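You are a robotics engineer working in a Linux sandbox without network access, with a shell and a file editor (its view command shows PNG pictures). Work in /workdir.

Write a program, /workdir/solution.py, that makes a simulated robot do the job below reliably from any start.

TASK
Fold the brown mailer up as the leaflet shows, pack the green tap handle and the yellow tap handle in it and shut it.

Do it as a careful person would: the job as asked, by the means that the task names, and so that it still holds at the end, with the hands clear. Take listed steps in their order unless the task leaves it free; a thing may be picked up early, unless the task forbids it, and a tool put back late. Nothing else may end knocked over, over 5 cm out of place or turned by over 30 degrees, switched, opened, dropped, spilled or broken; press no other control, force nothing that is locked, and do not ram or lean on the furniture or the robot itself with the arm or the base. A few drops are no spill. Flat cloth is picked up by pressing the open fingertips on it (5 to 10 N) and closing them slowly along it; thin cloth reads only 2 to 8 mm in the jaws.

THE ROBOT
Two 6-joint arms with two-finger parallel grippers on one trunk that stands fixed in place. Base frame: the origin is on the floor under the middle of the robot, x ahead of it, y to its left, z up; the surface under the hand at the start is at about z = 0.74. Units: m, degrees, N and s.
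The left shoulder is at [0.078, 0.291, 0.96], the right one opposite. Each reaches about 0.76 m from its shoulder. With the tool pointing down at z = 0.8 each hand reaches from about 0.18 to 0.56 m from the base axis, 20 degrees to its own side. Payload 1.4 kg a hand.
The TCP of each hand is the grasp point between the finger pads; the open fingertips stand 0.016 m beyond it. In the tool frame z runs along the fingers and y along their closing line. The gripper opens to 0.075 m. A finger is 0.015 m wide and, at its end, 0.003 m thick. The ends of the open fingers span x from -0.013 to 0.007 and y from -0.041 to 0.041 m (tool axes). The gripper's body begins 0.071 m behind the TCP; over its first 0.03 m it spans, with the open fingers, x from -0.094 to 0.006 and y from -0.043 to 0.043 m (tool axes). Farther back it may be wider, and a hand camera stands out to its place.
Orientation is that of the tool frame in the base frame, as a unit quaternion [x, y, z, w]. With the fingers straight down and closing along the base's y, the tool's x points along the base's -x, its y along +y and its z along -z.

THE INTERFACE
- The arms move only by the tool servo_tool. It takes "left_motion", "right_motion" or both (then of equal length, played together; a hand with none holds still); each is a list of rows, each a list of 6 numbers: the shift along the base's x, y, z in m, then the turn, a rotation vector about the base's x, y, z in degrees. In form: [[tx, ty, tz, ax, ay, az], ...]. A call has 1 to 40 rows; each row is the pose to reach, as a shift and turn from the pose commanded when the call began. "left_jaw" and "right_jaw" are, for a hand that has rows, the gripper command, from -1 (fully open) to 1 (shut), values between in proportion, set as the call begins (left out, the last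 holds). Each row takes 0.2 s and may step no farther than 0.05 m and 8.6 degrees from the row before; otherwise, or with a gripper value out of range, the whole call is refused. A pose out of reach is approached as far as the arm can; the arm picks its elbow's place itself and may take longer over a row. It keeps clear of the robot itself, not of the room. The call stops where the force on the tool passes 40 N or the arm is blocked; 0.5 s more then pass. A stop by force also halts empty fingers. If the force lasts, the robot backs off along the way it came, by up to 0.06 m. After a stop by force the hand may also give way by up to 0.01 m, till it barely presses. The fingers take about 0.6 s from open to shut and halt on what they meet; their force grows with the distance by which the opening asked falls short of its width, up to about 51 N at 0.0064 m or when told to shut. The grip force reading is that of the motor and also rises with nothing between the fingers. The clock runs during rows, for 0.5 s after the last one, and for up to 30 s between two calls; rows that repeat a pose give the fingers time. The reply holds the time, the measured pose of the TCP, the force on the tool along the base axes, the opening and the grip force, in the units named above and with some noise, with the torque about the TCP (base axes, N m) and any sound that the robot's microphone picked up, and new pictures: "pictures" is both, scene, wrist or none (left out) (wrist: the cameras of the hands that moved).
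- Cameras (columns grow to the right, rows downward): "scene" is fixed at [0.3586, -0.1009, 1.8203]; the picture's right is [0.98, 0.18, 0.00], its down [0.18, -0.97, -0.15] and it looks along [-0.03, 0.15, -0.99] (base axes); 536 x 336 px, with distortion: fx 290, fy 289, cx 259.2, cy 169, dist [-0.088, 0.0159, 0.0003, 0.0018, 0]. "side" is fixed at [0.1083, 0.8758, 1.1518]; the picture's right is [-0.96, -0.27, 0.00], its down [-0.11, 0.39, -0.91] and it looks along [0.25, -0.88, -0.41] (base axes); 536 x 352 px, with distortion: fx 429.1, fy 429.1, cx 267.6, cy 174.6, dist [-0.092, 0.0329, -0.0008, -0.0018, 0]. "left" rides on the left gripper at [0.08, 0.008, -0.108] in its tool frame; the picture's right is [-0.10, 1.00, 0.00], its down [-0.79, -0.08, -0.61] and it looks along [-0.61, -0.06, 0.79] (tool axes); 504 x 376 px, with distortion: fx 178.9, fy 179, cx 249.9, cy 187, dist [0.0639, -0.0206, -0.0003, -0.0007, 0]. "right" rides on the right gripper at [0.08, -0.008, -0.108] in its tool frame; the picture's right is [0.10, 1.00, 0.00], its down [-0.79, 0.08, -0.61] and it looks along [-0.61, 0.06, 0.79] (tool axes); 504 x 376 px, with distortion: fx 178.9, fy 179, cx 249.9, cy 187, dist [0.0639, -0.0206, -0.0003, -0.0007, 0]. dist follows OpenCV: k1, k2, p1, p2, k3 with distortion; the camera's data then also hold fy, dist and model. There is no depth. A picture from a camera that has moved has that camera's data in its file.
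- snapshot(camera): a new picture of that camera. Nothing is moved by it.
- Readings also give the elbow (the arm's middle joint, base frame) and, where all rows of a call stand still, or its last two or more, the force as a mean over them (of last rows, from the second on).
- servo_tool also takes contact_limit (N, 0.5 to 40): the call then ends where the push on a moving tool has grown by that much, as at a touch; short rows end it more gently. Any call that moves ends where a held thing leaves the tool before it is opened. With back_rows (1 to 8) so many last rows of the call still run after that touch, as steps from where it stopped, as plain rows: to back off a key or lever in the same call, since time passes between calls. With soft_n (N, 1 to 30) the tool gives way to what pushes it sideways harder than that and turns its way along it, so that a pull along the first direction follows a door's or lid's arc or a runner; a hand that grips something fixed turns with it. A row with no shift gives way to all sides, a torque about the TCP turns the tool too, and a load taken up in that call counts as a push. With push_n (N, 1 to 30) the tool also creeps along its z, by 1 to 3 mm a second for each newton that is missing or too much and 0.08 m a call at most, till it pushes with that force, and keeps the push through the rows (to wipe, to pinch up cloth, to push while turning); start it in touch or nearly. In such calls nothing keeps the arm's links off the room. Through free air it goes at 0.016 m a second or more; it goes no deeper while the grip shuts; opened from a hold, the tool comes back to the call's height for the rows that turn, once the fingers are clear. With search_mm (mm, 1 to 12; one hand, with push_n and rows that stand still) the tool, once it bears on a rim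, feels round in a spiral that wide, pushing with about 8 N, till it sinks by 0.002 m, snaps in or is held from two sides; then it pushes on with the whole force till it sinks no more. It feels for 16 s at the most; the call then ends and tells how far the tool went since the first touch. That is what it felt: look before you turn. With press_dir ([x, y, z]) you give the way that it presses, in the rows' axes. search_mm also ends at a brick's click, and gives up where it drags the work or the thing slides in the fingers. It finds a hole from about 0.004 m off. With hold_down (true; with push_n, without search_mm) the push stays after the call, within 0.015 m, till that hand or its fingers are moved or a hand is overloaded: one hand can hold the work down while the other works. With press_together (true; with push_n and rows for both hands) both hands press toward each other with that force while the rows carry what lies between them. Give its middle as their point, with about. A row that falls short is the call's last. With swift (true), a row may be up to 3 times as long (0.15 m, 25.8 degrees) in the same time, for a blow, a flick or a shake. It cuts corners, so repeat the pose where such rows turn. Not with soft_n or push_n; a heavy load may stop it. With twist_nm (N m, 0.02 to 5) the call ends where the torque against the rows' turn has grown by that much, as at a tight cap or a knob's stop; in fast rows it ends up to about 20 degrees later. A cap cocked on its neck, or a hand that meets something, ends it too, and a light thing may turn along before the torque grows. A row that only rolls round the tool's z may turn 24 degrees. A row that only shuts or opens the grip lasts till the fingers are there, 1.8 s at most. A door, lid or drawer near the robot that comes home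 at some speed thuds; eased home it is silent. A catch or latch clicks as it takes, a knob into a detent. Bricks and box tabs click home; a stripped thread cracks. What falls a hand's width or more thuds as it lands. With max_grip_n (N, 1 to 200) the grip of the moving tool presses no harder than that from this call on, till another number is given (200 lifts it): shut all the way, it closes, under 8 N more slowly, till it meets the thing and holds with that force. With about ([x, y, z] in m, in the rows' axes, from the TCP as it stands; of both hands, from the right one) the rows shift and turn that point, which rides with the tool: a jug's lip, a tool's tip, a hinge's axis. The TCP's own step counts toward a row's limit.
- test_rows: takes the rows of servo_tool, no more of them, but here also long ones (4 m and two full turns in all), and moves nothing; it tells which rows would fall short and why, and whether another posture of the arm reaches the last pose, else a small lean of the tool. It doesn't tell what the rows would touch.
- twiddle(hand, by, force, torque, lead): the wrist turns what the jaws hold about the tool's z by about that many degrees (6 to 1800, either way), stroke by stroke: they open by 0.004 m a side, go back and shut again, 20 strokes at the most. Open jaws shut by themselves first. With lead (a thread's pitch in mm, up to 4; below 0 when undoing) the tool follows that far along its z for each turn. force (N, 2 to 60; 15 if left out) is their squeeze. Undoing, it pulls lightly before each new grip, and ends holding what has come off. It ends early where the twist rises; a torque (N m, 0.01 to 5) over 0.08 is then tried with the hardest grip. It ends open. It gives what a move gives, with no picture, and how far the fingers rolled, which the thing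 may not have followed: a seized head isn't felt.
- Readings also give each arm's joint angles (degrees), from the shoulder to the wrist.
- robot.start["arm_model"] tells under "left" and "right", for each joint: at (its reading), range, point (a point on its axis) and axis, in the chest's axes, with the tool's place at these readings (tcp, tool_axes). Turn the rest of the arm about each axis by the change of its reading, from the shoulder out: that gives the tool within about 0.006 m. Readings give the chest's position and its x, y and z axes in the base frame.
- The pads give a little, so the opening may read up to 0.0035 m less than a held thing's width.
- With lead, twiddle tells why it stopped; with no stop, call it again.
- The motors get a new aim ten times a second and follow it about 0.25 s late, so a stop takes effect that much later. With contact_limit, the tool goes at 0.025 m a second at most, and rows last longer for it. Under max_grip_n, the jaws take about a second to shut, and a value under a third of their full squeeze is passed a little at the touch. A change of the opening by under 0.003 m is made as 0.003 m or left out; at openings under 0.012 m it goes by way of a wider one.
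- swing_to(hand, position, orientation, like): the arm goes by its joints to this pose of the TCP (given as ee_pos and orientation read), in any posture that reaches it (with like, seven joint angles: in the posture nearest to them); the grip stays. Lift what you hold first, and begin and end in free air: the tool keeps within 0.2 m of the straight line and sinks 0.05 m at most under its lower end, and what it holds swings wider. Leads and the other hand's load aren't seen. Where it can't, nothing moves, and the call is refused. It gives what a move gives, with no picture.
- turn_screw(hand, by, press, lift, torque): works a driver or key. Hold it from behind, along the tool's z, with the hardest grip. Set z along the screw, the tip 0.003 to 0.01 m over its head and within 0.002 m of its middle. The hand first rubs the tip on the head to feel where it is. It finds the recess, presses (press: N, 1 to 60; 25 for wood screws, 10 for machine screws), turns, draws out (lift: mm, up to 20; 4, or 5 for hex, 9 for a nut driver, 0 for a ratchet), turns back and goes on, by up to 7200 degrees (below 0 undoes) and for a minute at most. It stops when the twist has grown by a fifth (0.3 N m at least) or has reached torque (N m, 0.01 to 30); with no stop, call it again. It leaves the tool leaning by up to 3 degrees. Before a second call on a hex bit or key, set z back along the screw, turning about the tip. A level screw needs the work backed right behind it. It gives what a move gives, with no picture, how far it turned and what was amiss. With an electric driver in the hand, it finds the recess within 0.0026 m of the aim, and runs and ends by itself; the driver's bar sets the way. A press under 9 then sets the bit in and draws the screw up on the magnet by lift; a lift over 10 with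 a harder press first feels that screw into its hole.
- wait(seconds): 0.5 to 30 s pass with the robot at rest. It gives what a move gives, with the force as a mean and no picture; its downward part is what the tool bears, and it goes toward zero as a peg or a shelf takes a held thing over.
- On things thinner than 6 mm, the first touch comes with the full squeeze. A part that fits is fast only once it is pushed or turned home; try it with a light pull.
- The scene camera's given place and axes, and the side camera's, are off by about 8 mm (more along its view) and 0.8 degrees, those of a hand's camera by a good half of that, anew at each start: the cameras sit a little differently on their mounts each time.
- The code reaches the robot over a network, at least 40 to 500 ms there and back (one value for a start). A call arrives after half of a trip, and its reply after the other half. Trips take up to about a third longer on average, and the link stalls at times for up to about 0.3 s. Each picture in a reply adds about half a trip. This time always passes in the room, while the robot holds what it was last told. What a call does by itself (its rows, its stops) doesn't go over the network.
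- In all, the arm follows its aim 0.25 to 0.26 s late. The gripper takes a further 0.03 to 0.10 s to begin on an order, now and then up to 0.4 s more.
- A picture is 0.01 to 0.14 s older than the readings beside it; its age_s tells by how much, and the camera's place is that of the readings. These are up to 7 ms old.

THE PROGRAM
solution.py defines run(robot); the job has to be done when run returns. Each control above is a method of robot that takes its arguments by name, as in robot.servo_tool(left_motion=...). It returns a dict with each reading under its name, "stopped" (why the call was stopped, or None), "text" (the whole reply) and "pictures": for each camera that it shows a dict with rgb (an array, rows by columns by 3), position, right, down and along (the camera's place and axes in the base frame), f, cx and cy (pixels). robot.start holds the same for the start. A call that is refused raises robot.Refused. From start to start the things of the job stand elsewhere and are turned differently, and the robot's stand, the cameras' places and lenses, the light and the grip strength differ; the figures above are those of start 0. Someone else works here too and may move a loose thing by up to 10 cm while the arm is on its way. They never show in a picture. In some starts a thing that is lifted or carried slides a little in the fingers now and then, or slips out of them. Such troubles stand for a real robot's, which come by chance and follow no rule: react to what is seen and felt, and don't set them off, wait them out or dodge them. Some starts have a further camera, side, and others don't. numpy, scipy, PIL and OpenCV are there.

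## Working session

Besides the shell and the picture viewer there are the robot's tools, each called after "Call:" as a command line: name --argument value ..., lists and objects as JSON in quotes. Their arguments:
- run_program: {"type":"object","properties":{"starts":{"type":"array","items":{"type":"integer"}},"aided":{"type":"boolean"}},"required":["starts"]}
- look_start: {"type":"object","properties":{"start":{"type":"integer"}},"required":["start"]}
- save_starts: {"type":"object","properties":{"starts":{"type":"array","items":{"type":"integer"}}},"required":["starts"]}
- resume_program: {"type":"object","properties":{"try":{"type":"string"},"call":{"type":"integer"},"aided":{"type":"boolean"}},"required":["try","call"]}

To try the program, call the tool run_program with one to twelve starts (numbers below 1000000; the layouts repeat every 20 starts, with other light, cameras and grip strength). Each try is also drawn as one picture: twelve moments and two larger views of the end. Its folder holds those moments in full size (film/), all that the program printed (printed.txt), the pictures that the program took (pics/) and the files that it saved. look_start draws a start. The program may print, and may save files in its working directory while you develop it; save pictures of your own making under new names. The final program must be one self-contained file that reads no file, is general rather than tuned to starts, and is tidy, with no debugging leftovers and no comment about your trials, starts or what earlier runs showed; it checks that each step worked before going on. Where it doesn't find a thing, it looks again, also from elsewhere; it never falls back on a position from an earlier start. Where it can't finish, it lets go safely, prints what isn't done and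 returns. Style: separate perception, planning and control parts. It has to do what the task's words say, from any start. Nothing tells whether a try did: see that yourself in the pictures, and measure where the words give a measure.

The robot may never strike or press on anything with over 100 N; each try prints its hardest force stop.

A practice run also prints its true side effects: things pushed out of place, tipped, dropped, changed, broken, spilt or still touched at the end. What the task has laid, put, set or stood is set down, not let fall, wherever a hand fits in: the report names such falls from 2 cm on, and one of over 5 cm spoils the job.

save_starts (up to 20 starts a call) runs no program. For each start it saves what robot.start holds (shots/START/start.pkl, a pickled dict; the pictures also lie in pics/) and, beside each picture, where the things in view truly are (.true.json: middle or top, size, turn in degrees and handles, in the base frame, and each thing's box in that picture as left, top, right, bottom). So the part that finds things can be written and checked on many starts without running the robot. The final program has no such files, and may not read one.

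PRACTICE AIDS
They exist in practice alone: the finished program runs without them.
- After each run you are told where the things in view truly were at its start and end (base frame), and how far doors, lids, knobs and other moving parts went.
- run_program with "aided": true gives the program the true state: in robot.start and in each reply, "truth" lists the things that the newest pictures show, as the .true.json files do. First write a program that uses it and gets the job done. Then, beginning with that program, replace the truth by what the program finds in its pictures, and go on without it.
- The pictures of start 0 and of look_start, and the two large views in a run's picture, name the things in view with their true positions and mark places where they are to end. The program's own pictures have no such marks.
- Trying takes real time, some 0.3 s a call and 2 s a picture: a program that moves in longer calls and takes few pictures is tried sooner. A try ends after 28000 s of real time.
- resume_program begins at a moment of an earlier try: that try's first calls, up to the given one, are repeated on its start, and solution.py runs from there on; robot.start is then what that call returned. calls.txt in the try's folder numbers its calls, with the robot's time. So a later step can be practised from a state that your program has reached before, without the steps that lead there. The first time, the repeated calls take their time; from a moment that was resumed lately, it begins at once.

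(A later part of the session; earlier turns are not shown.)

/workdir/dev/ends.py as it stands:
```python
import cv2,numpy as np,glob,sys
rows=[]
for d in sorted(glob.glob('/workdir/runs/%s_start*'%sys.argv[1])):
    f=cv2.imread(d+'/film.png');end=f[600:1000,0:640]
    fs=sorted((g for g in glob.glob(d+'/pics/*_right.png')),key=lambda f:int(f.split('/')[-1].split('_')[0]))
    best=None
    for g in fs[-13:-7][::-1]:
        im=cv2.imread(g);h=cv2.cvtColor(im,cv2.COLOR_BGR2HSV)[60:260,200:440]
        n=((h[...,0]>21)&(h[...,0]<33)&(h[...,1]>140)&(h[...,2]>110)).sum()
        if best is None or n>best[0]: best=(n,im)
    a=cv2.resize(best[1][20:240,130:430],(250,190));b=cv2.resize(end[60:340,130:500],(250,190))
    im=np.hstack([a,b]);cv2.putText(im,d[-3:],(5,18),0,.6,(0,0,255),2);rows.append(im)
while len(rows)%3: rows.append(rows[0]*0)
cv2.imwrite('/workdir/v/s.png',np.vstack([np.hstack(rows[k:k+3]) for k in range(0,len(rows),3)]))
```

View /workdir/v/s.png

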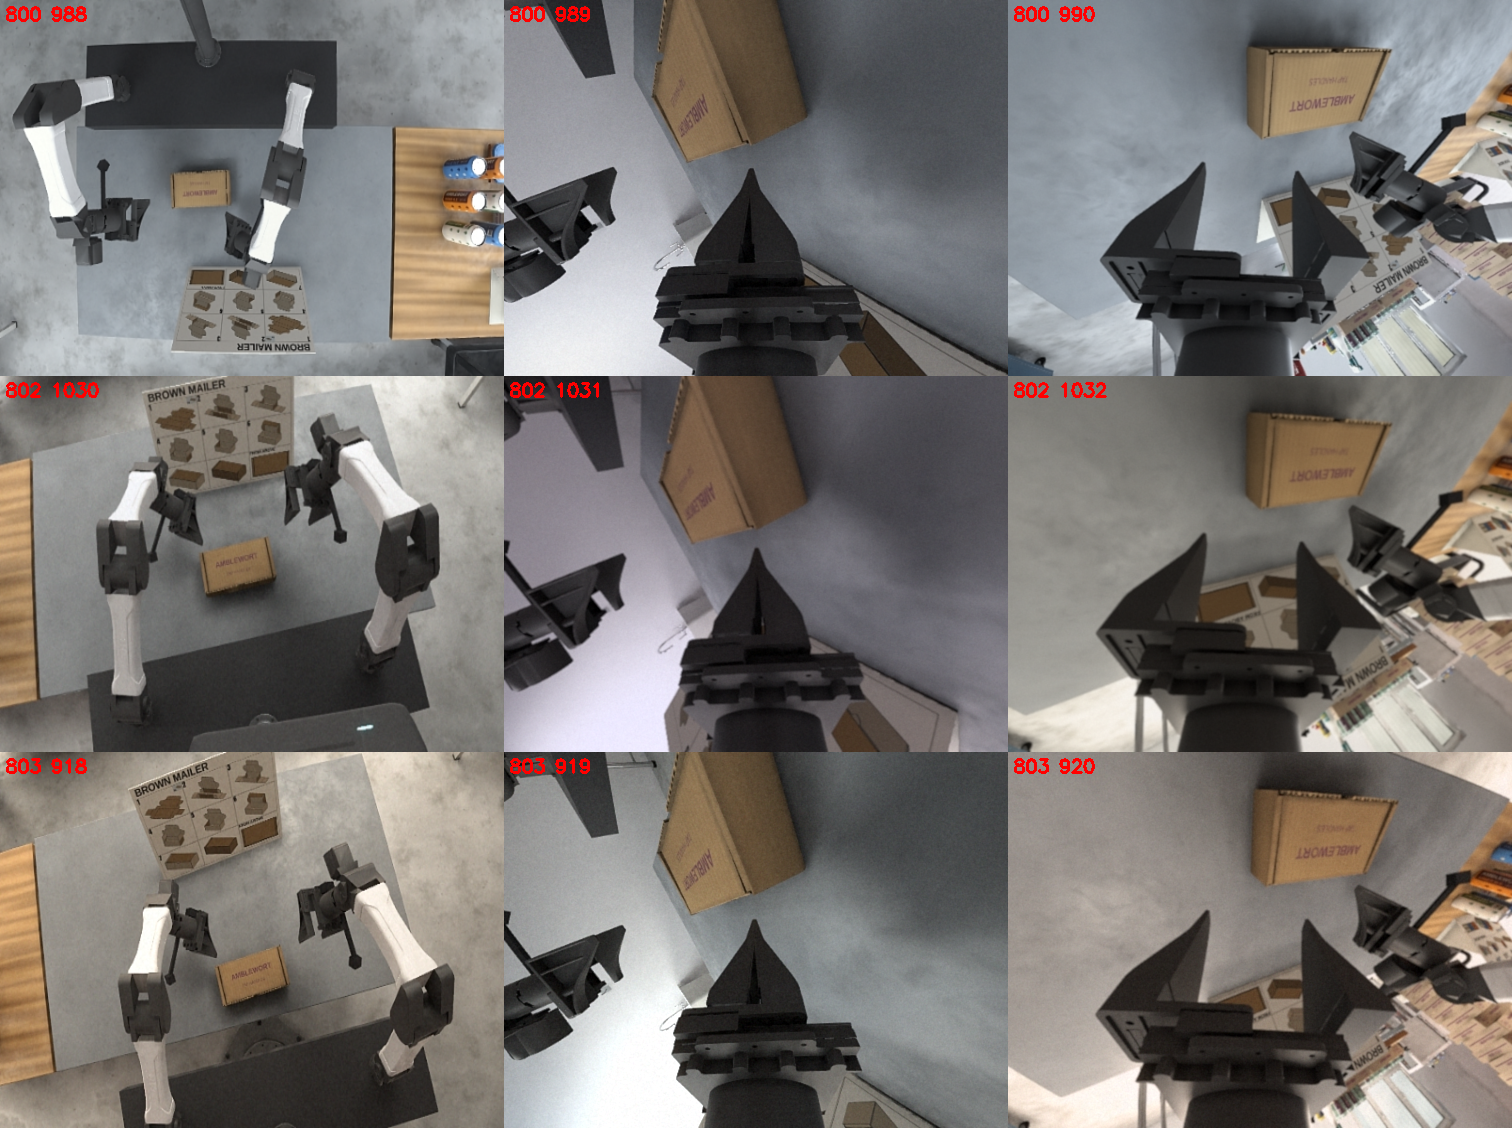

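Call:
run_program --starts '[807,808,809,811,812,813,814,815,816,817,818,819]'

```text
start 807: the program ran to its end; ended at 1800 s after 943 calls; force stops 0; side effects: none; picture: runs/132_start807/film.png
truly, at the start (base frame, m): brown mailer middle [0.278, 0.008, 0.741], turned -64.0 degrees; green tap handle middle [0.486, 0.276, 0.749], turned -171.0 degrees; brown mailer inside top [0.282, 0.01, 0.743], turned -64.0 degrees; yellow tap handle middle [0.276, -0.399, 0.749], turned 7.0 degrees; brown mailer left back ear middle [0.298, 0.153, 0.741], turned to 0.0 degrees (shut 90.0, open 0.0); brown mailer back wall middle [0.352, 0.043, 0.741], turned to -0.0 degrees (shut 90.0, open 0.0); brown mailer left outer wall middle [0.22, 0.129, 0.741], turned to -0.0 degrees (shut 90.0, open 0.0); brown mailer left lid wing middle [0.375, 0.181, 0.741], turned to 0.0 degrees (shut 90.0, open 0.0); brown mailer left wall top middle [0.206, 0.159, 0.741], turned to -0.0 degrees (shut 90.0, open 0.0); brown mailer lid middle [0.425, 0.078, 0.741], turned to -0.0 degrees (shut 90.0, open 0.0); brown mailer left inner wall middle [0.191, 0.189, 0.741], turned to -0.0 degrees (shut 90.0, open 0.0); brown mailer right front ear middle [0.259, -0.137, 0.741], turned to -0.0 degrees (shut 90.0, open 0.0); brown mailer right wall top middle [0.351, -0.143, 0.741], turned to -0.0 degrees (shut 90.0, open 0.0); brown mailer right outer wall middle [0.336, -0.113, 0.741], turned to -0.0 degrees (shut 90.0, open 0.0); brown mailer left front ear middle [0.153, 0.083, 0.741], turned to -0.0 degrees (shut 90.0, open 0.0); brown mailer right inner wall middle [0.365, -0.173, 0.741], turned to -0.0 degrees (shut 90.0, open 0.0)
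truly, at the end (base frame, m): brown mailer middle [0.364, 0.002, 0.741], turned -89.0 degrees; green tap handle middle [0.39, -0.002, 0.752], turned 90.0 degrees; brown mailer inside top [0.368, 0.002, 0.743], turned -89.0 degrees; yellow tap handle middle [0.341, 0.001, 0.752], turned 90.0 degrees
truly, parts that move: brown mailer left back ear turns from 90 (shut) to 0 (open) degrees: 0 at the start, -24.8 to 167.6 on the way, 89.5 at the end; brown mailer back wall turns from 90 (shut) to 0 (open) degrees: -0 at the start, -0 to 145.5 on the way, 91.2 at the end; brown mailer left outer wall turns from 90 (shut) to 0 (open) degrees: -0 at the start, -0 to 90.4 on the way, 89.5 at the end; brown mailer left lid wing turns from 90 (shut) to 0 (open) degrees: 0 at the start, 0 to 172 on the way, 95.1 at the end; brown mailer left wall top turns from 90 (shut) to 0 (open) degrees: -0 at the start, -0 to 99.5 on the way, 90 at the end; brown mailer lid turns from 90 (shut) to 0 (open) degrees: -0 at the start, -72.6 to 91.4 on the way, 91.4 at the end; brown mailer left inner wall turns from 90 (shut) to 0 (open) degrees: -0 at the start, -1.4 to 111 on the way, 89.3 at the end; brown mailer right front ear turns from 90 (shut) to 0 (open) degrees: -0 at the start, -9.8 to 164.5 on the way, 89.4 at the end
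The mailer is folded, packed and shut.

start 808: the program ran to its end; ended at 1805 s after 988 calls; force stops 0; side effects: none; picture: runs/132_start808/film.png
truly, at the start (base frame, m): brown mailer middle [0.266, -0.018, 0.741], turned -105.0 degrees; green tap handle middle [0.432, 0.333, 0.749], turned -152.0 degrees; brown mailer inside top [0.27, -0.019, 0.743], turned -105.0 degrees; yellow tap handle middle [0.372, -0.28, 0.749], turned -135.0 degrees; brown mailer left wall top middle [0.308, 0.144, 0.741], turned to -0.0 degrees (shut 90.0, open 0.0); brown mailer left outer wall middle [0.299, 0.111, 0.741], turned to -0.0 degrees (shut 90.0, open 0.0); brown mailer left inner wall middle [0.316, 0.176, 0.741], turned to -0.0 degrees (shut 90.0, open 0.0); brown mailer left back ear middle [0.374, 0.08, 0.741], turned to 0.0 degrees (shut 90.0, open 0.0); brown mailer left front ear middle [0.218, 0.121, 0.741], turned to -0.0 degrees (shut 90.0, open 0.0); brown mailer right back ear middle [0.313, -0.157, 0.741], turned to 0.0 degrees (shut 90.0, open 0.0); brown mailer right outer wall middle [0.232, -0.148, 0.741], turned to -0.0 degrees (shut 90.0, open 0.0); brown mailer left lid wing middle [0.452, 0.052, 0.741], turned to 0.0 degrees (shut 90.0, open 0.0); brown mailer back wall middle [0.345, -0.039, 0.741], turned to -0.0 degrees (shut 90.0, open 0.0); brown mailer right lid wing middle [0.394, -0.17, 0.741], turned to 0.0 degrees (shut 90.0, open 0.0); brown mailer right wall top middle [0.224, -0.181, 0.741], turned to -0.0 degrees (shut 90.0, open 0.0); brown mailer front wall middle [0.187, 0.002, 0.741], turned to 0.0 degrees (shut 90.0, open 0.0)
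truly, at the end (base frame, m): brown mailer middle [0.365, 0.005, 0.741], turned -88.0 degrees; green tap handle middle [0.389, 0.003, 0.752], turned 91.0 degrees; brown mailer inside top [0.369, 0.005, 0.743], turned -88.0 degrees; yellow tap handle middle [0.342, 0.004, 0.752], turned -88.0 degrees
truly, parts that move: brown mailer left wall top turns from 90 (shut) to 0 (open) degrees: -0 at the start, -0 to 99.3 on the way, 89.3 at the end; brown mailer left outer wall turns from 90 (shut) to 0 (open) degrees: -0 at the start, -0 to 90.4 on the way, 89.5 at the end; brown mailer left inner wall turns from 90 (shut) to 0 (open) degrees: -0 at the start, -0.6 to 110.6 on the way, 90 at the end; brown mailer left back ear turns from 90 (shut) to 0 (open) degrees: 0 at the start, -23.7 to 166.4 on the way, 89.5 at the end; brown mailer left front ear turns from 90 (shut) to 0 (open) degrees: -0 at the start, -14.3 to 171.7 on the way, 89.4 at the end; brown mailer right back ear turns from 90 (shut) to 0 (open) degrees: 0 at the start, -23.7 to 168 on the way, 89.5 at the end; brown mailer right outer wall turns from 90 (shut) to 0 (open) degrees: -0 at the start, -0 to 90.4 on the way, 89.5 at the end; brown mailer left lid wing turns from 90 (shut) to 0 (open) degrees: 0 at the start, 0 to 172 on the way, 96.1 at the end
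Try 1 to fold the wings: the left fingers did not get hold of a folded wing.
The mailer is folded, packed and shut.

start 809: the program ran to its end; ended at 1710 s after 910 calls; force stops 0; side effects: none; picture: runs/132_start809/film.png
truly, at the start (base frame, m): brown mailer middle [0.4, -0.143, 0.741], turned -84.0 degrees; green tap handle middle [0.442, 0.267, 0.749], turned 107.0 degrees; brown mailer inside top [0.404, -0.143, 0.743], turned -84.0 degrees; yellow tap handle middle [0.455, -0.455, 0.749], turned 28.0 degrees; brown mailer left front ear middle [0.307, -0.03, 0.741], turned to -0.0 degrees (shut 90.0, open 0.0); brown mailer left inner wall middle [0.379, 0.057, 0.741], turned to -0.0 degrees (shut 90.0, open 0.0); brown mailer left wall top middle [0.382, 0.024, 0.741], turned to -0.0 degrees (shut 90.0, open 0.0); brown mailer left outer wall middle [0.386, -0.01, 0.741], turned to -0.0 degrees (shut 90.0, open 0.0); brown mailer left back ear middle [0.467, -0.013, 0.741], turned to 0.0 degrees (shut 90.0, open 0.0); brown mailer front wall middle [0.319, -0.152, 0.741], turned to 0.0 degrees (shut 90.0, open 0.0); brown mailer left lid wing middle [0.549, -0.012, 0.741], turned to 0.0 degrees (shut 90.0, open 0.0); brown mailer back wall middle [0.482, -0.134, 0.741], turned to -0.0 degrees (shut 90.0, open 0.0); brown mailer right front ear middle [0.333, -0.273, 0.741], turned to -0.0 degrees (shut 90.0, open 0.0); brown mailer right inner wall middle [0.422, -0.343, 0.741], turned to -0.0 degrees (shut 90.0, open 0.0); brown mailer right wall top middle [0.418, -0.31, 0.741], turned to -0.0 degrees (shut 90.0, open 0.0); brown mailer right outer wall middle [0.414, -0.276, 0.741], turned to -0.0 degrees (shut 90.0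, open 0.0)
truly, at the end (base frame, m): brown mailer middle [0.368, -0.004, 0.741], turned -90.0 degrees; green tap handle middle [0.392, -0.006, 0.752], turned -91.0 degrees; brown mailer inside top [0.372, -0.004, 0.743], turned -90.0 degrees; yellow tap handle middle [0.345, -0.003, 0.752], turned 90.0 degrees
truly, parts that move: brown mailer left front ear turns from 90 (shut) to 0 (open) degrees: -0 at the start, -4.6 to 169.3 on the way, 89.4 at the end; brown mailer left inner wall turns from 90 (shut) to 0 (open) degrees: -0 at the start, -0.6 to 110.1 on the way, 89.5 at the end; brown mailer left wall top turns from 90 (shut) to 0 (open) degrees: -0 at the start, -0.1 to 100 on the way, 89.8 at the end; brown mailer left outer wall turns from 90 (shut) to 0 (open) degrees: -0 at the start, -0 to 90.4 on the way, 89.5 at the end; brown mailer left back ear turns from 90 (shut) to 0 (open) degrees: 0 at the start, -27.9 to 165.4 on the way, 89.5 at the end; brown mailer front wall turns from 90 (shut) to 0 (open) degrees: 0 at the start, 0 to 137.1 on the way, 89.2 at the end; brown mailer left lid wing turns from 90 (shut) to 0 (open) degrees: 0 at the start, 0 to 172 on the way, 95.1 at the end; brown mailer back wall turns from 90 (shut) to 0 (open) degrees: -0 at the start, -0 to 147.1 on the way, 91.2 at the end
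The mailer is folded, packed and shut.

start 811: the program ran to its end; ended at 1612 s after 913 calls; force stops 0; side effects: none; picture: runs/132_start811/film.png
truly, at the start (base frame, m): brown mailer middle [0.333, -0.03, 0.741], turned -84.0 degrees; green tap handle middle [0.492, 0.27, 0.749], turned -9.0 degrees; brown mailer inside top [0.337, -0.03, 0.743], turned -84.0 degrees; yellow tap handle middle [0.394, -0.401, 0.749], turned -142.0 degrees; brown mailer right outer wall middle [0.347, -0.163, 0.741], turned to -0.0 degrees (shut 90.0, open 0.0); brown mailer right wall top middle [0.351, -0.197, 0.741], turned to -0.0 degrees (shut 90.0, open 0.0); brown mailer right inner wall middle [0.354, -0.23, 0.741], turned to -0.0 degrees (shut 90.0, open 0.0); brown mailer right back ear middle [0.426, -0.144, 0.741], turned to 0.0 degrees (shut 90.0, open 0.0); brown mailer right front ear middle [0.266, -0.16, 0.741], turned to -0.0 degrees (shut 90.0, open 0.0); brown mailer back wall middle [0.415, -0.022, 0.741], turned to -0.0 degrees (shut 90.0, open 0.0); brown mailer right lid wing middle [0.507, -0.127, 0.741], turned to 0.0 degrees (shut 90.0, open 0.0); brown mailer front wall middle [0.252, -0.039, 0.741], turned to 0.0 degrees (shut 90.0, open 0.0); brown mailer lid middle [0.495, -0.013, 0.741], turned to -0.0 degrees (shut 90.0, open 0.0); brown mailer left outer wall middle [0.319, 0.103, 0.741], turned to -0.0 degrees (shut 90.0, open 0.0); brown mailer left back ear middle [0.401, 0.1, 0.741], turned to 0.0 degrees (shut 90.0, open 0.0); brown mailer left front ear middle [0.241, 0.083, 0.741], turned to -0.0 degrees (shut 90.0, open 0.0)
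truly, at the end (base frame, m): brown mailer middle [0.353, -0.01, 0.741], turned -91.0 degrees; green tap handle middle [0.382, -0.012, 0.752], turned -89.0 degrees; brown mailer inside top [0.357, -0.01, 0.743], turned -91.0 degrees; yellow tap handle middle [0.332, -0.009, 0.752], turned -91.0 degrees
truly, parts that move: brown mailer right outer wall turns from 90 (shut) to 0 (open) degrees: -0 at the start, -0 to 90.4 on the way, 89.5 at the end; brown mailer right wall top turns from 90 (shut) to 0 (open) degrees: -0 at the start, -0.1 to 99.4 on the way, 90.5 at the end; brown mailer right inner wall turns from 90 (shut) to 0 (open) degrees: -0 at the start, -0.1 to 110.4 on the way, 88.8 at the end; brown mailer right back ear turns from 90 (shut) to 0 (open) degrees: 0 at the start, -27 to 165.7 on the way, 89.5 at the end; brown mailer right front ear turns from 90 (shut) to 0 (open) degrees: -0 at the start, -3.5 to 166.1 on the way, 89.4 at the end; brown mailer back wall turns from 90 (shut) to 0 (open) degrees: -0 at the start, -0 to 146.3 on the way, 91.2 at the end; brown mailer right lid wing turns from 90 (shut) to 0 (open) degrees: 0 at the start, 0 to 172 on the way, 94.1 at the end; brown mailer front wall turns from 90 (shut) to 0 (open) degrees: 0 at the start, 0 to 136.5 on the way, 89.2 at the end
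The mailer is folded, packed and shut.

start 812: the program ran to its end; ended at 1522 s after 910 calls; force stops 0; side effects: none; picture: runs/132_start812/film.png
truly, at the start (base frame, m): brown mailer middle [0.321, 0.099, 0.741], turned -74.0 degrees; green tap handle middle [0.396, 0.378, 0.749], turned -58.0 degrees; brown mailer inside top [0.325, 0.1, 0.743], turned -74.0 degrees; yellow tap handle middle [0.466, -0.211, 0.749], turned 132.0 degrees; brown mailer left back ear middle [0.365, 0.239, 0.741], turned to 0.0 degrees (shut 90.0, open 0.0); brown mailer left lid wing middle [0.446, 0.254, 0.741], turned to 0.0 degrees (shut 90.0, open 0.0); brown mailer left outer wall middle [0.284, 0.228, 0.741], turned to -0.0 degrees (shut 90.0, open 0.0); brown mailer left wall top middle [0.275, 0.26, 0.741], turned to -0.0 degrees (shut 90.0, open 0.0); brown mailer left inner wall middle [0.265, 0.292, 0.741], turned to -0.0 degrees (shut 90.0, open 0.0); brown mailer back wall middle [0.4, 0.122, 0.741], turned to -0.0 degrees (shut 90.0, open 0.0); brown mailer lid middle [0.477, 0.144, 0.741], turned to -0.0 degrees (shut 90.0, open 0.0); brown mailer left front ear middle [0.21, 0.194, 0.741], turned to -0.0 degrees (shut 90.0, open 0.0); brown mailer tuck flap middle [0.551, 0.166, 0.741], turned to -0.0 degrees (shut 90.0, open 0.0); brown mailer front wall middle [0.243, 0.076, 0.741], turned to 0.0 degrees (shut 90.0, open 0.0); brown mailer right lid wing middle [0.509, 0.034, 0.741], turned to 0.0 degrees (shut 90.0, open 0.0); brown mailer right back ear middle [0.433, 0.004, 0.741], turned to 0.0 degrees (shut 90.0, open 0.0)
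truly, at the end (base frame, m): brown mailer middle [0.367, -0.01, 0.741], turned -90.0 degrees; green tap handle middle [0.395, -0.005, 0.752], turned -88.0 degrees; brown mailer inside top [0.371, -0.01, 0.743], turned -90.0 degrees; yellow tap handle middle [0.346, -0.009, 0.752], turned -88.0 degrees
truly, parts that move: brown mailer left back ear turns from 90 (shut) to 0 (open) degrees: 0 at the start, -27.9 to 171 on the way, 89.5 at the end; brown mailer left lid wing turns from 90 (shut) to 0 (open) degrees: 0 at the start, 0 to 172 on the way, 93 at the end; brown mailer left outer wall turns from 90 (shut) to 0 (open) degrees: -0 at the start, -0 to 90.4 on the way, 89.5 at the end; brown mailer left wall top turns from 90 (shut) to 0 (open) degrees: -0 at the start, -0.1 to 99.4 on the way, 90.4 at the end; brown mailer left inner wall turns from 90 (shut) to 0 (open) degrees: -0 at the start, -0 to 110.2 on the way, 88.9 at the end; brown mailer back wall turns from 90 (shut) to 0 (open) degrees: -0 at the start, -0 to 146.6 on the way, 91.2 at the end; brown mailer lid turns from 90 (shut) to 0 (open) degrees: -0 at the start, -74.1 to 91.5 on the way, 91.4 at the end; brown mailer left front ear turns from 90 (shut) to 0 (open) degrees: -0 at the start, -1.4 to 172 on the way, 89.4 at the end
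The mailer is folded, packed and shut.

start 813: the program ran to its end; ended at 1785 s after 965 calls; force stops 0; side effects: none; picture: runs/132_start813/film.png
truly, at the start (base frame, m): brown mailer middle [0.284, -0.03, 0.741], turned -73.0 degrees; green tap handle middle [0.496, 0.196, 0.749], turned 1.0 degrees; brown mailer inside top [0.288, -0.029, 0.743], turned -73.0 degrees; yellow tap handle middle [0.412, -0.34, 0.749], turned 77.0 degrees; brown mailer right wall top middle [0.334, -0.19, 0.741], turned to -0.0 degrees (shut 90.0, open 0.0); brown mailer right outer wall middle [0.324, -0.158, 0.741], turned to -0.0 degrees (shut 90.0, open 0.0); brown mailer right inner wall middle [0.344, -0.222, 0.741], turned to -0.0 degrees (shut 90.0, open 0.0); brown mailer right back ear middle [0.397, -0.123, 0.741], turned to 0.0 degrees (shut 90.0, open 0.0); brown mailer right front ear middle [0.244, -0.171, 0.741], turned to -0.0 degrees (shut 90.0, open 0.0); brown mailer right lid wing middle [0.473, -0.091, 0.741], turned to 0.0 degrees (shut 90.0, open 0.0); brown mailer back wall middle [0.362, -0.006, 0.741], turned to -0.0 degrees (shut 90.0, open 0.0); brown mailer front wall middle [0.206, -0.055, 0.741], turned to 0.0 degrees (shut 90.0, open 0.0); brown mailer lid middle [0.439, 0.019, 0.741], turned to -0.0 degrees (shut 90.0, open 0.0); brown mailer tuck flap middle [0.512, 0.042, 0.741], turned to -0.0 degrees (shut 90.0, open 0.0); brown mailer left back ear middle [0.324, 0.111, 0.741], turned to 0.0 degrees (shut 90.0, open 0.0); brown mailer left inner wall middle [0.224, 0.161, 0.741], turned to -0.0 degrees (shut 90.0, open 0.0)
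truly, at the end (base frame, m): brown mailer middle [0.365, -0.009, 0.741], turned -90.0 degrees; green tap handle middle [0.389, -0.014, 0.752], turned -91.0 degrees; brown mailer inside top [0.369, -0.009, 0.743], turned -90.0 degrees; yellow tap handle middle [0.343, -0.008, 0.752], turned 89.0 degrees
truly, parts that move: brown mailer right wall top turns from 90 (shut) to 0 (open) degrees: -0 at the start, -0.1 to 99.8 on the way, 92.9 at the end; brown mailer right outer wall turns from 90 (shut) to 0 (open) degrees: -0 at the start, -0 to 90.4 on the way, 89.6 at the end; brown mailer right inner wall turns from 90 (shut) to 0 (open) degrees: -0 at the start, -0.1 to 110.7 on the way, 86.4 at the end; brown mailer right back ear turns from 90 (shut) to 0 (open) degrees: 0 at the start, -25 to 162.5 on the way, 89.5 at the end; brown mailer right front ear turns from 90 (shut) to 0 (open) degrees: -0 at the start, -10.3 to 168.4 on the way, 89.4 at the end; brown mailer right lid wing turns from 90 (shut) to 0 (open) degrees: 0 at the start, 0 to 172 on the way, 95.2 at the end; brown mailer back wall turns from 90 (shut) to 0 (open) degrees: -0 at the start, -0 to 145.7 on the way, 91.2 at the end; brown mailer front wall turns from 90 (shut) to 0 (open) degrees: 0 at the start, 0 to 139.9 on the way, 89.2 at the end
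The mailer is folded, packed and shut.

start 814: the program ran to its end; ended at 1515 s after 888 calls; force stops 0; side effects: none; picture: runs/132_start814/film.png
truly, at the start (base frame, m): brown mailer middle [0.44, -0.005, 0.741], turned -91.0 degrees; green tap handle middle [0.519, 0.356, 0.749], turned -148.0 degrees; brown mailer inside top [0.444, -0.005, 0.743], turned -91.0 degrees; yellow tap handle middle [0.611, -0.375, 0.749], turned 21.0 degrees; brown mailer right inner wall middle [0.436, -0.206, 0.741], turned to -0.0 degrees (shut 90.0, open 0.0); brown mailer left inner wall middle [0.443, 0.196, 0.741], turned to -0.0 degrees (shut 90.0, open 0.0); brown mailer right wall top middle [0.437, -0.173, 0.741], turned to -0.0 degrees (shut 90.0, open 0.0); brown mailer left wall top middle [0.443, 0.163, 0.741], turned to -0.0 degrees (shut 90.0, open 0.0); brown mailer left front ear middle [0.361, 0.119, 0.741], turned to -0.0 degrees (shut 90.0, open 0.0); brown mailer right front ear middle [0.357, -0.126, 0.741], turned to -0.0 degrees (shut 90.0, open 0.0); brown mailer right outer wall middle [0.437, -0.139, 0.741], turned to -0.0 degrees (shut 90.0, open 0.0)
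truly, at the end (base frame, m): brown mailer middle [0.371, 0.001, 0.741], turned -89.0 degrees; green tap handle middle [0.396, 0.001, 0.752], turned 92.0 degrees; brown mailer inside top [0.375, 0.001, 0.743], turned -89.0 degrees; yellow tap handle middle [0.347, 0.003, 0.752], turned 90.0 degrees
truly, parts that move: brown mailer right inner wall turns from 90 (shut) to 0 (open) degrees: -0 at the start, -0.1 to 110.8 on the way, 89.5 at the end; brown mailer left inner wall turns from 90 (shut) to 0 (open) degrees: -0 at the start, -0.8 to 110.3 on the way, 88.9 at the end; brown mailer right wall top turns from 90 (shut) to 0 (open) degrees: -0 at the start, -0.1 to 100 on the way, 89.8 at the end; brown mailer left wall top turns from 90 (shut) to 0 (open) degrees: -0 at the start, -0.1 to 100 on the way, 90.5 at the end; brown mailer left front ear turns from 90 (shut) to 0 (open) degrees: -0 at the start, -7.5 to 170 on the way, 89.4 at the end; brown mailer right front ear turns from 90 (shut) to 0 (open) degrees: -0 at the start, -7.5 to 168.1 on the way, 89.4 at the end; brown mailer right outer wall turns from 90 (shut) to 0 (open) degrees: -0 at the start, -0 to 90.4 on the way, 89.5 at the end; brown mailer left outer wall turns from 90 (shut) to 0 (open) degrees: -0 at the start, -0 to 90.4 on the way, 89.5 at the end
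The mailer is folded, packed and shut.

start 815: the program ran to its end; ended at 1679 s after 902 calls; force stops 0; side effects: none; picture: runs/132_start815/film.png
truly, at the start (base frame, m): brown mailer middle [0.286, 0.115, 0.741], turned -98.0 degrees; green tap handle middle [0.249, 0.39, 0.749], turned 36.0 degrees; brown mailer inside top [0.29, 0.115, 0.743], turned -98.0 degrees; yellow tap handle middle [0.413, -0.214, 0.749], turned 37.0 degrees; brown mailer right outer wall middle [0.266, -0.017, 0.741], turned to -0.0 degrees (shut 90.0, open 0.0); brown mailer right wall top middle [0.261, -0.051, 0.741], turned to -0.0 degrees (shut 90.0, open 0.0); brown mailer left wall top middle [0.311, 0.281, 0.741], turned to -0.0 degrees (shut 90.0, open 0.0); brown mailer left inner wall middle [0.315, 0.314, 0.741], turned to -0.0 degrees (shut 90.0, open 0.0); brown mailer left outer wall middle [0.306, 0.248, 0.741], turned to -0.0 degrees (shut 90.0, open 0.0); brown mailer right inner wall middle [0.256, -0.083, 0.741], turned to -0.0 degrees (shut 90.0, open 0.0); brown mailer right back ear middle [0.348, -0.018, 0.741], turned to 0.0 degrees (shut 90.0, open 0.0); brown mailer left back ear middle [0.384, 0.225, 0.741], turned to 0.0 degrees (shut 90.0, open 0.0); brown mailer right front ear middle [0.188, 0.006, 0.741], turned to -0.0 degrees (shut 90.0, open 0.0); brown mailer left front ear middle [0.224, 0.248, 0.741], turned to -0.0 degrees (shut 90.0, open 0.0); brown mailer left lid wing middle [0.463, 0.205, 0.741], turned to 0.0 degrees (shut 90.0, open 0.0); brown mailer back wall middle [0.367, 0.103, 0.741], turned to -0.0 degrees (shut 90.0, open 0.0)
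truly, at the end (base frame, m): brown mailer middle [0.369, -0.002, 0.741], turned -88.0 degrees; green tap handle middle [0.393, -0.002, 0.752], turned -91.0 degrees; brown mailer inside top [0.373, -0.002, 0.743], turned -88.0 degrees; yellow tap handle middle [0.346, -0.001, 0.752], turned 91.0 degrees
truly, parts that move: brown mailer right outer wall turns from 90 (shut) to 0 (open) degrees: -0 at the start, -0 to 90.4 on the way, 89.5 at the end; brown mailer right wall top turns from 90 (shut) to 0 (open) degrees: -0 at the start, -0 to 100 on the way, 90.2 at the end; brown mailer left wall top turns from 90 (shut) to 0 (open) degrees: -0 at the start, -0.1 to 100 on the way, 91.3 at the end; brown mailer left inner wall turns from 90 (shut) to 0 (open) degrees: -0 at the start, -0 to 110.7 on the way, 88 at the end; brown mailer left outer wall turns from 90 (shut) to 0 (open) degrees: -0 at the start, -0 to 90.4 on the way, 89.5 at the end; brown mailer right inner wall turns from 90 (shut) to 0 (open) degrees: -0 at the start, -0.7 to 109.6 on the way, 89.2 at the end; brown mailer right back ear turns from 90 (shut) to 0 (open) degrees: 0 at the start, -29.4 to 165.9 on the way, 89.5 at the end; brown mailer left back ear turns from 90 (shut) to 0 (open) degrees: 0 at the start, -29.4 to 167.8 on the way, 89.5 at the end
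The mailer is folded, packed and shut.

start 816: the program ran to its end; ended at 1730 s after 913 calls; force stops 0; side effects: none; picture: runs/132_start816/film.png
truly, at the start (base frame, m): brown mailer middle [0.263, -0.123, 0.741], turned -111.0 degrees; green tap handle middle [0.317, 0.249, 0.749], turned 105.0 degrees; brown mailer inside top [0.267, -0.124, 0.743], turned -111.0 degrees; yellow tap handle middle [0.434, -0.56, 0.749], turned 90.0 degrees; brown mailer right inner wall middle [0.191, -0.31, 0.741], turned to -0.0 degrees (shut 90.0, open 0.0); brown mailer right wall top middle [0.202, -0.279, 0.741], turned to -0.0 degrees (shut 90.0, open 0.0); brown mailer right outer wall middle [0.215, -0.248, 0.741], turned to -0.0 degrees (shut 90.0, open 0.0); brown mailer right back ear middle [0.294, -0.266, 0.741], turned to 0.0 degrees (shut 90.0, open 0.0); brown mailer left inner wall middle [0.335, 0.064, 0.741], turned to -0.0 degrees (shut 90.0, open 0.0); brown mailer right lid wing middle [0.373, -0.288, 0.741], turned to 0.0 degrees (shut 90.0, open 0.0); brown mailer right front ear middle [0.144, -0.208, 0.741], turned to -0.0 degrees (shut 90.0, open 0.0); brown mailer left wall top middle [0.323, 0.034, 0.741], turned to -0.0 degrees (shut 90.0, open 0.0); brown mailer left front ear middle [0.232, 0.02, 0.741], turned to -0.0 degrees (shut 90.0, open 0.0); brown mailer left outer wall middle [0.311, 0.002, 0.741], turned to -0.0 degrees (shut 90.0, open 0.0)
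truly, at the end (base frame, m): brown mailer middle [0.367, 0.003, 0.741], turned -89.0 degrees; green tap handle middle [0.395, 0.005, 0.752], turned -87.0 degrees; brown mailer inside top [0.371, 0.003, 0.743], turned -89.0 degrees; yellow tap handle middle [0.345, 0.004, 0.752], turned -89.0 degrees
truly, parts that move: brown mailer right inner wall turns from 90 (shut) to 0 (open) degrees: -0 at the start, -0 to 111.2 on the way, 87.6 at the end; brown mailer right wall top turns from 90 (shut) to 0 (open) degrees: -0 at the start, -0 to 99.9 on the way, 91.7 at the end; brown mailer right outer wall turns from 90 (shut) to 0 (open) degrees: -0 at the start, -0 to 90.4 on the way, 89.6 at the end; brown mailer right back ear turns from 90 (shut) to 0 (open) degrees: 0 at the start, -26.2 to 162.4 on the way, 89.5 at the end; brown mailer left inner wall turns from 90 (shut) to 0 (open) degrees: -0 at the start, -0 to 110.7 on the way, 89.2 at the end; brown mailer right lid wing turns from 90 (shut) to 0 (open) degrees: 0 at the start, 0 to 172 on the way, 95.1 at the end; brown mailer right front ear turns from 90 (shut) to 0 (open) degrees: -0 at the start, -11 to 166.5 on the way, 89.4 at the end; brown mailer left wall top turns from 90 (shut) to 0 (open) degrees: -0 at the start, -0 to 99.7 on the way, 90.1 at the end
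The mailer is folded, packed and shut.

start 817: the program ran to its end; ended at 1586 s after 933 calls; force stops 0; side effects: none; picture: runs/132_start817/film.png
truly, at the start (base frame, m): brown mailer middle [0.306, -0.048, 0.741], turned -103.0 degrees; green tap handle middle [0.482, 0.299, 0.749], turned -139.0 degrees; brown mailer inside top [0.31, -0.049, 0.743], turned -103.0 degrees; yellow tap handle middle [0.392, -0.34, 0.749], turned 125.0 degrees; brown mailer left outer wall middle [0.336, 0.083, 0.741], turned to -0.0 degrees (shut 90.0, open 0.0); brown mailer left wall top middle [0.343, 0.116, 0.741], turned to -0.0 degrees (shut 90.0, open 0.0); brown mailer left inner wall middle [0.351, 0.148, 0.741], turned to -0.0 degrees (shut 90.0, open 0.0); brown mailer left front ear middle [0.255, 0.09, 0.741], turned to -0.0 degrees (shut 90.0, open 0.0); brown mailer left back ear middle [0.412, 0.054, 0.741], turned to 0.0 degrees (shut 90.0, open 0.0); brown mailer right outer wall middle [0.276, -0.178, 0.741], turned to -0.0 degrees (shut 90.0, open 0.0); brown mailer right back ear middle [0.357, -0.185, 0.741], turned to 0.0 degrees (shut 90.0, open 0.0); brown mailer right wall top middle [0.268, -0.211, 0.741], turned to -0.0 degrees (shut 90.0, open 0.0); brown mailer right front ear middle [0.2, -0.149, 0.741], turned to -0.0 degrees (shut 90.0, open 0.0); brown mailer right inner wall middle [0.261, -0.243, 0.741], turned to -0.0 degrees (shut 90.0, open 0.0); brown mailer front wall middle [0.226, -0.029, 0.741], turned to 0.0 degrees (shut 90.0, open 0.0); brown mailer back wall middle [0.386, -0.066, 0.741], turned to -0.0 degrees (shut 90.0, open 0.0)
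truly, at the end (base frame, m): brown mailer middle [0.366, 0.004, 0.741], turned -88.0 degrees; green tap handle middle [0.393, 0.001, 0.752], turned 93.0 degrees; brown mailer inside top [0.37, 0.004, 0.743], turned -88.0 degrees; yellow tap handle middle [0.344, 0.004, 0.752], turned -88.0 degrees
truly, parts that move: brown mailer left outer wall turns from 90 (shut) to 0 (open) degrees: -0 at the start, -0 to 90.4 on the way, 89.5 at the end; brown mailer left wall top turns from 90 (shut) to 0 (open) degrees: -0 at the start, -0 to 99.8 on the way, 90.6 at the end; brown mailer left inner wall turns from 90 (shut) to 0 (open) degrees: -0 at the start, -0.7 to 110.8 on the way, 88.7 at the end; brown mailer left front ear turns from 90 (shut) to 0 (open) degrees: -0 at the start, -6.9 to 168.4 on the way, 89.4 at the end; brown mailer left back ear turns from 90 (shut) to 0 (open) degrees: 0 at the start, -27.9 to 167 on the way, 89.5 at the end; brown mailer right outer wall turns from 90 (shut) to 0 (open) degrees: -0 at the start, -0 to 90.4 on the way, 89.5 at the end; brown mailer right back ear turns from 90 (shut) to 0 (open) degrees: 0 at the start, -27.9 to 166.9 on the way, 89.5 at the end; brown mailer right wall top turns from 90 (shut) to 0 (open) degrees: -0 at the start, -0.1 to 98.3 on the way, 90.8 at the end
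Try 1 to roll the right wall in: the crease of the right top stands at -2 degrees.
The mailer is folded, packed and shut.

start 818: the program ran to its end; ended at 1635 s after 943 calls; force stops 0; side effects: none; picture: runs/132_start818/film.png
truly, at the start (base frame, m): brown mailer middle [0.268, 0.075, 0.741], turned -101.0 degrees; green tap handle middle [0.434, 0.404, 0.749], turned -70.0 degrees; brown mailer inside top [0.272, 0.075, 0.743], turned -101.0 degrees; yellow tap handle middle [0.51, -0.147, 0.749], turned -11.0 degrees; brown mailer left inner wall middle [0.307, 0.272, 0.741], turned to -0.0 degrees (shut 90.0, open 0.0); brown mailer left wall top middle [0.301, 0.24, 0.741], turned to -0.0 degrees (shut 90.0, open 0.0); brown mailer left outer wall middle [0.294, 0.207, 0.741], turned to -0.0 degrees (shut 90.0, open 0.0); brown mailer left back ear middle [0.371, 0.18, 0.741], turned to 0.0 degrees (shut 90.0, open 0.0); brown mailer left front ear middle [0.213, 0.211, 0.741], turned to -0.0 degrees (shut 90.0, open 0.0); brown mailer left lid wing middle [0.45, 0.156, 0.741], turned to 0.0 degrees (shut 90.0, open 0.0); brown mailer back wall middle [0.349, 0.06, 0.741], turned to -0.0 degrees (shut 90.0, open 0.0); brown mailer front wall middle [0.188, 0.091, 0.741], turned to 0.0 degrees (shut 90.0, open 0.0); brown mailer lid middle [0.428, 0.044, 0.741], turned to -0.0 degrees (shut 90.0, open 0.0); brown mailer tuck flap middle [0.503, 0.029, 0.741], turned to -0.0 degrees (shut 90.0, open 0.0); brown mailer right inner wall middle [0.23, -0.122, 0.741], turned to -0.0 degrees (shut 90.0, open 0.0); brown mailer right back ear middle [0.324, -0.06, 0.741], turned to 0.0 degrees (shut 90.0, open 0.0)
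truly, at the end (base frame, m): brown mailer middle [0.356, -0.001, 0.741], turned -87.0 degrees; green tap handle middle [0.383, 0.003, 0.752], turned -86.0 degrees; brown mailer inside top [0.36, -0.001, 0.743], turned -87.0 degrees; yellow tap handle middle [0.334, -0.003, 0.752], turned 91.0 degrees
truly, parts that move: brown mailer left inner wall turns from 90 (shut) to 0 (open) degrees: -0 at the start, -0.7 to 111 on the way, 89.1 at the end; brown mailer left wall top turns from 90 (shut) to 0 (open) degrees: -0 at the start, -0 to 99.8 on the way, 90.2 at the end; brown mailer left outer wall turns from 90 (shut) to 0 (open) degrees: -0 at the start, -0 to 90.4 on the way, 89.5 at the end; brown mailer left back ear turns from 90 (shut) to 0 (open) degrees: 0 at the start, -33.3 to 165.7 on the way, 89.5 at the end; brown mailer left front ear turns from 90 (shut) to 0 (open) degrees: -0 at the start, -3.3 to 171.5 on the way, 89.4 at the end; brown mailer left lid wing turns from 90 (shut) to 0 (open) degrees: 0 at the start, 0 to 172 on the way, 94.2 at the end; brown mailer back wall turns from 90 (shut) to 0 (open) degrees: -0 at the start, -0 to 148.3 on the way, 91.2 at the end; brown mailer front wall turns from 90 (shut) to 0 (open) degrees: 0 at the start, 0 to 136.3 on the way, 89.2 at the end
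The mailer is folded, packed and shut.

start 819: the program ran to its end; ended at 1730 s after 958 calls; force stops 0; side effects: none; picture: runs/132_start819/film.png
truly, at the start (base frame, m): brown mailer middle [0.262, -0.103, 0.741], turned -102.0 degrees; green tap handle middle [0.48, 0.138, 0.749], turned 78.0 degrees; brown mailer inside top [0.266, -0.104, 0.743], turned -102.0 degrees; yellow tap handle middle [0.46, -0.391, 0.749], turned 98.0 degrees; brown mailer right back ear middle [0.316, -0.24, 0.741], turned to 0.0 degrees (shut 90.0, open 0.0); brown mailer right outer wall middle [0.235, -0.235, 0.741], turned to -0.0 degrees (shut 90.0, open 0.0); brown mailer right wall top middle [0.228, -0.268, 0.741], turned to -0.0 degrees (shut 90.0, open 0.0); brown mailer right lid wing middle [0.398, -0.248, 0.741], turned to 0.0 degrees (shut 90.0, open 0.0); brown mailer right inner wall middle [0.221, -0.3, 0.741], turned to -0.0 degrees (shut 90.0, open 0.0); brown mailer back wall middle [0.342, -0.12, 0.741], turned to -0.0 degrees (shut 90.0, open 0.0); brown mailer right front ear middle [0.158, -0.207, 0.741], turned to -0.0 degrees (shut 90.0, open 0.0); brown mailer lid middle [0.421, -0.136, 0.741], turned to -0.0 degrees (shut 90.0, open 0.0); brown mailer front wall middle [0.182, -0.087, 0.741], turned to 0.0 degrees (shut 90.0, open 0.0); brown mailer tuck flap middle [0.496, -0.152, 0.741], turned to -0.0 degrees (shut 90.0, open 0.0); brown mailer left inner wall middle [0.302, 0.093, 0.741], turned to -0.0 degrees (shut 90.0, open 0.0); brown mailer left back ear middle [0.365, 0.0, 0.741], turned to 0.0 degrees (shut 90.0, open 0.0)
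truly, at the end (base frame, m): brown mailer middle [0.364, 0.0, 0.741], turned -88.0 degrees; green tap handle middle [0.392, 0.005, 0.752], turned -85.0 degrees; brown mailer inside top [0.368, 0.0, 0.743], turned -88.0 degrees; yellow tap handle middle [0.343, -0.007, 0.752], turned 92.0 degrees
truly, parts that move: brown mailer right back ear turns from 90 (shut) to 0 (open) degrees: 0 at the start, -31.7 to 163 on the way, 89.5 at the end; brown mailer right outer wall turns from 90 (shut) to 0 (open) degrees: -0 at the start, -0 to 90.4 on the way, 89.5 at the end; brown mailer right wall top turns from 90 (shut) to 0 (open) degrees: -0 at the start, -0.2 to 99.9 on the way, 90.8 at the end; brown mailer right lid wing turns from 90 (shut) to 0 (open) degrees: 0 at the start, 0 to 172 on the way, 94.4 at the end; brown mailer right inner wall turns from 90 (shut) to 0 (open) degrees: -0 at the start, -0.1 to 110.4 on the way, 88.6 at the end; brown mailer back wall turns from 90 (shut) to 0 (open) degrees: -0 at the start, -0 to 148.1 on the way, 91.2 at the end; brown mailer right front ear turns from 90 (shut) to 0 (open) degrees: -0 at the start, -4.5 to 170.1 on the way, 89.4 at the end; brown mailer lid turns from 90 (shut) to 0 (open) degrees: -0 at the start, -76.2 to 91.5 on the way, 91.5 at the end
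The mailer is folded, packed and shut.
```

```bash
cd /workdir && cmp solution.py dev/pure_131.py && cmp solution.py runs/132_start819/solution.py && echo "same file as tried" && grep -n "^import\|^from" solution.py; grep -n -i "open(\|pickle\|truth\|imwrite\|aided\|debug\|todo" solution.py; grep -h "^Try\|^Not" runs/131_*/printed.txt runs/132_*/printed.txt; grep -l "^Try" runs/131_*/printed.txt runs/132_*/printed.txt; python3 dev/ends.py 132
```

```text
same file as tried
6:import re
7:from contextlib import suppress
8:from copy import copy
9:from functools import cached_property, lru_cache
11:import cv2
12:import numpy as np
13:from scipy.ndimage import gaussian_filter1d, map_coordinates
14:from scipy.optimize import least_squares
15:from scipy.sparse.csgraph import dijkstra
16:from scipy.spatial import ConvexHull, cKDTree
Try 1 to shut the lid: the crease of the lid stands at 56 degrees.
Try 1 to square the blank up: the mailer does not follow the fingertips.
Try 1 to pack the handles: the yellow handle has slipped out of the fingers.
Try 1 to pack the handles: the yellow handle has slipped out of the fingers.
Try 2 to pack the handles: the yellow handle has slipped out of the fingers.
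Try 1 to fold the wings: the left fingers did not get hold of a folded wing.
Try 1 to roll the right wall in: the crease of the right top stands at -2 degrees.
runs/131_start800/printed.txt
runs/131_start802/printed.txt
runs/131_start803/printed.txt
runs/131_start870/printed.txt
runs/132_start808/printed.txt
runs/132_start817/printed.txt
```

View /workdir/v/s.png

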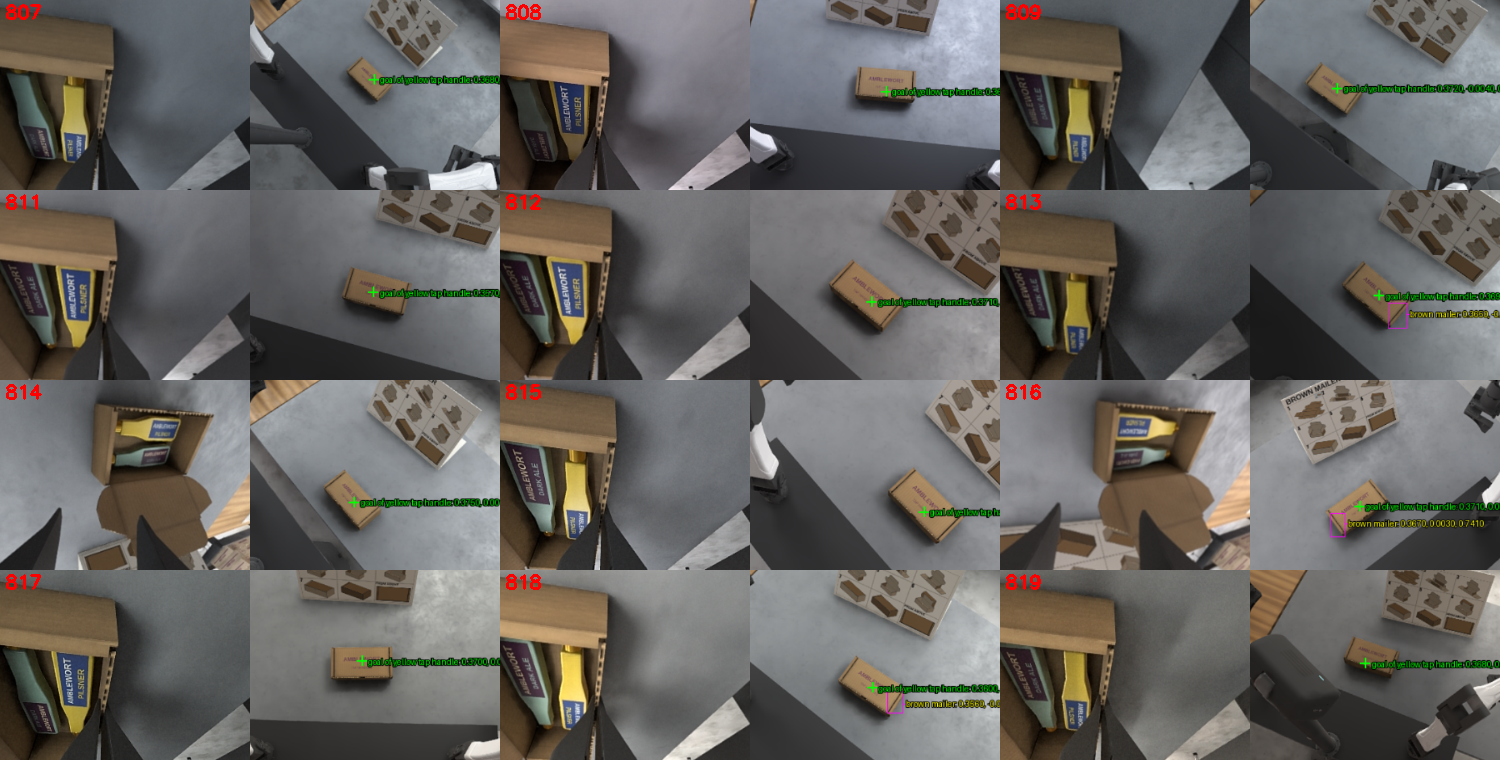

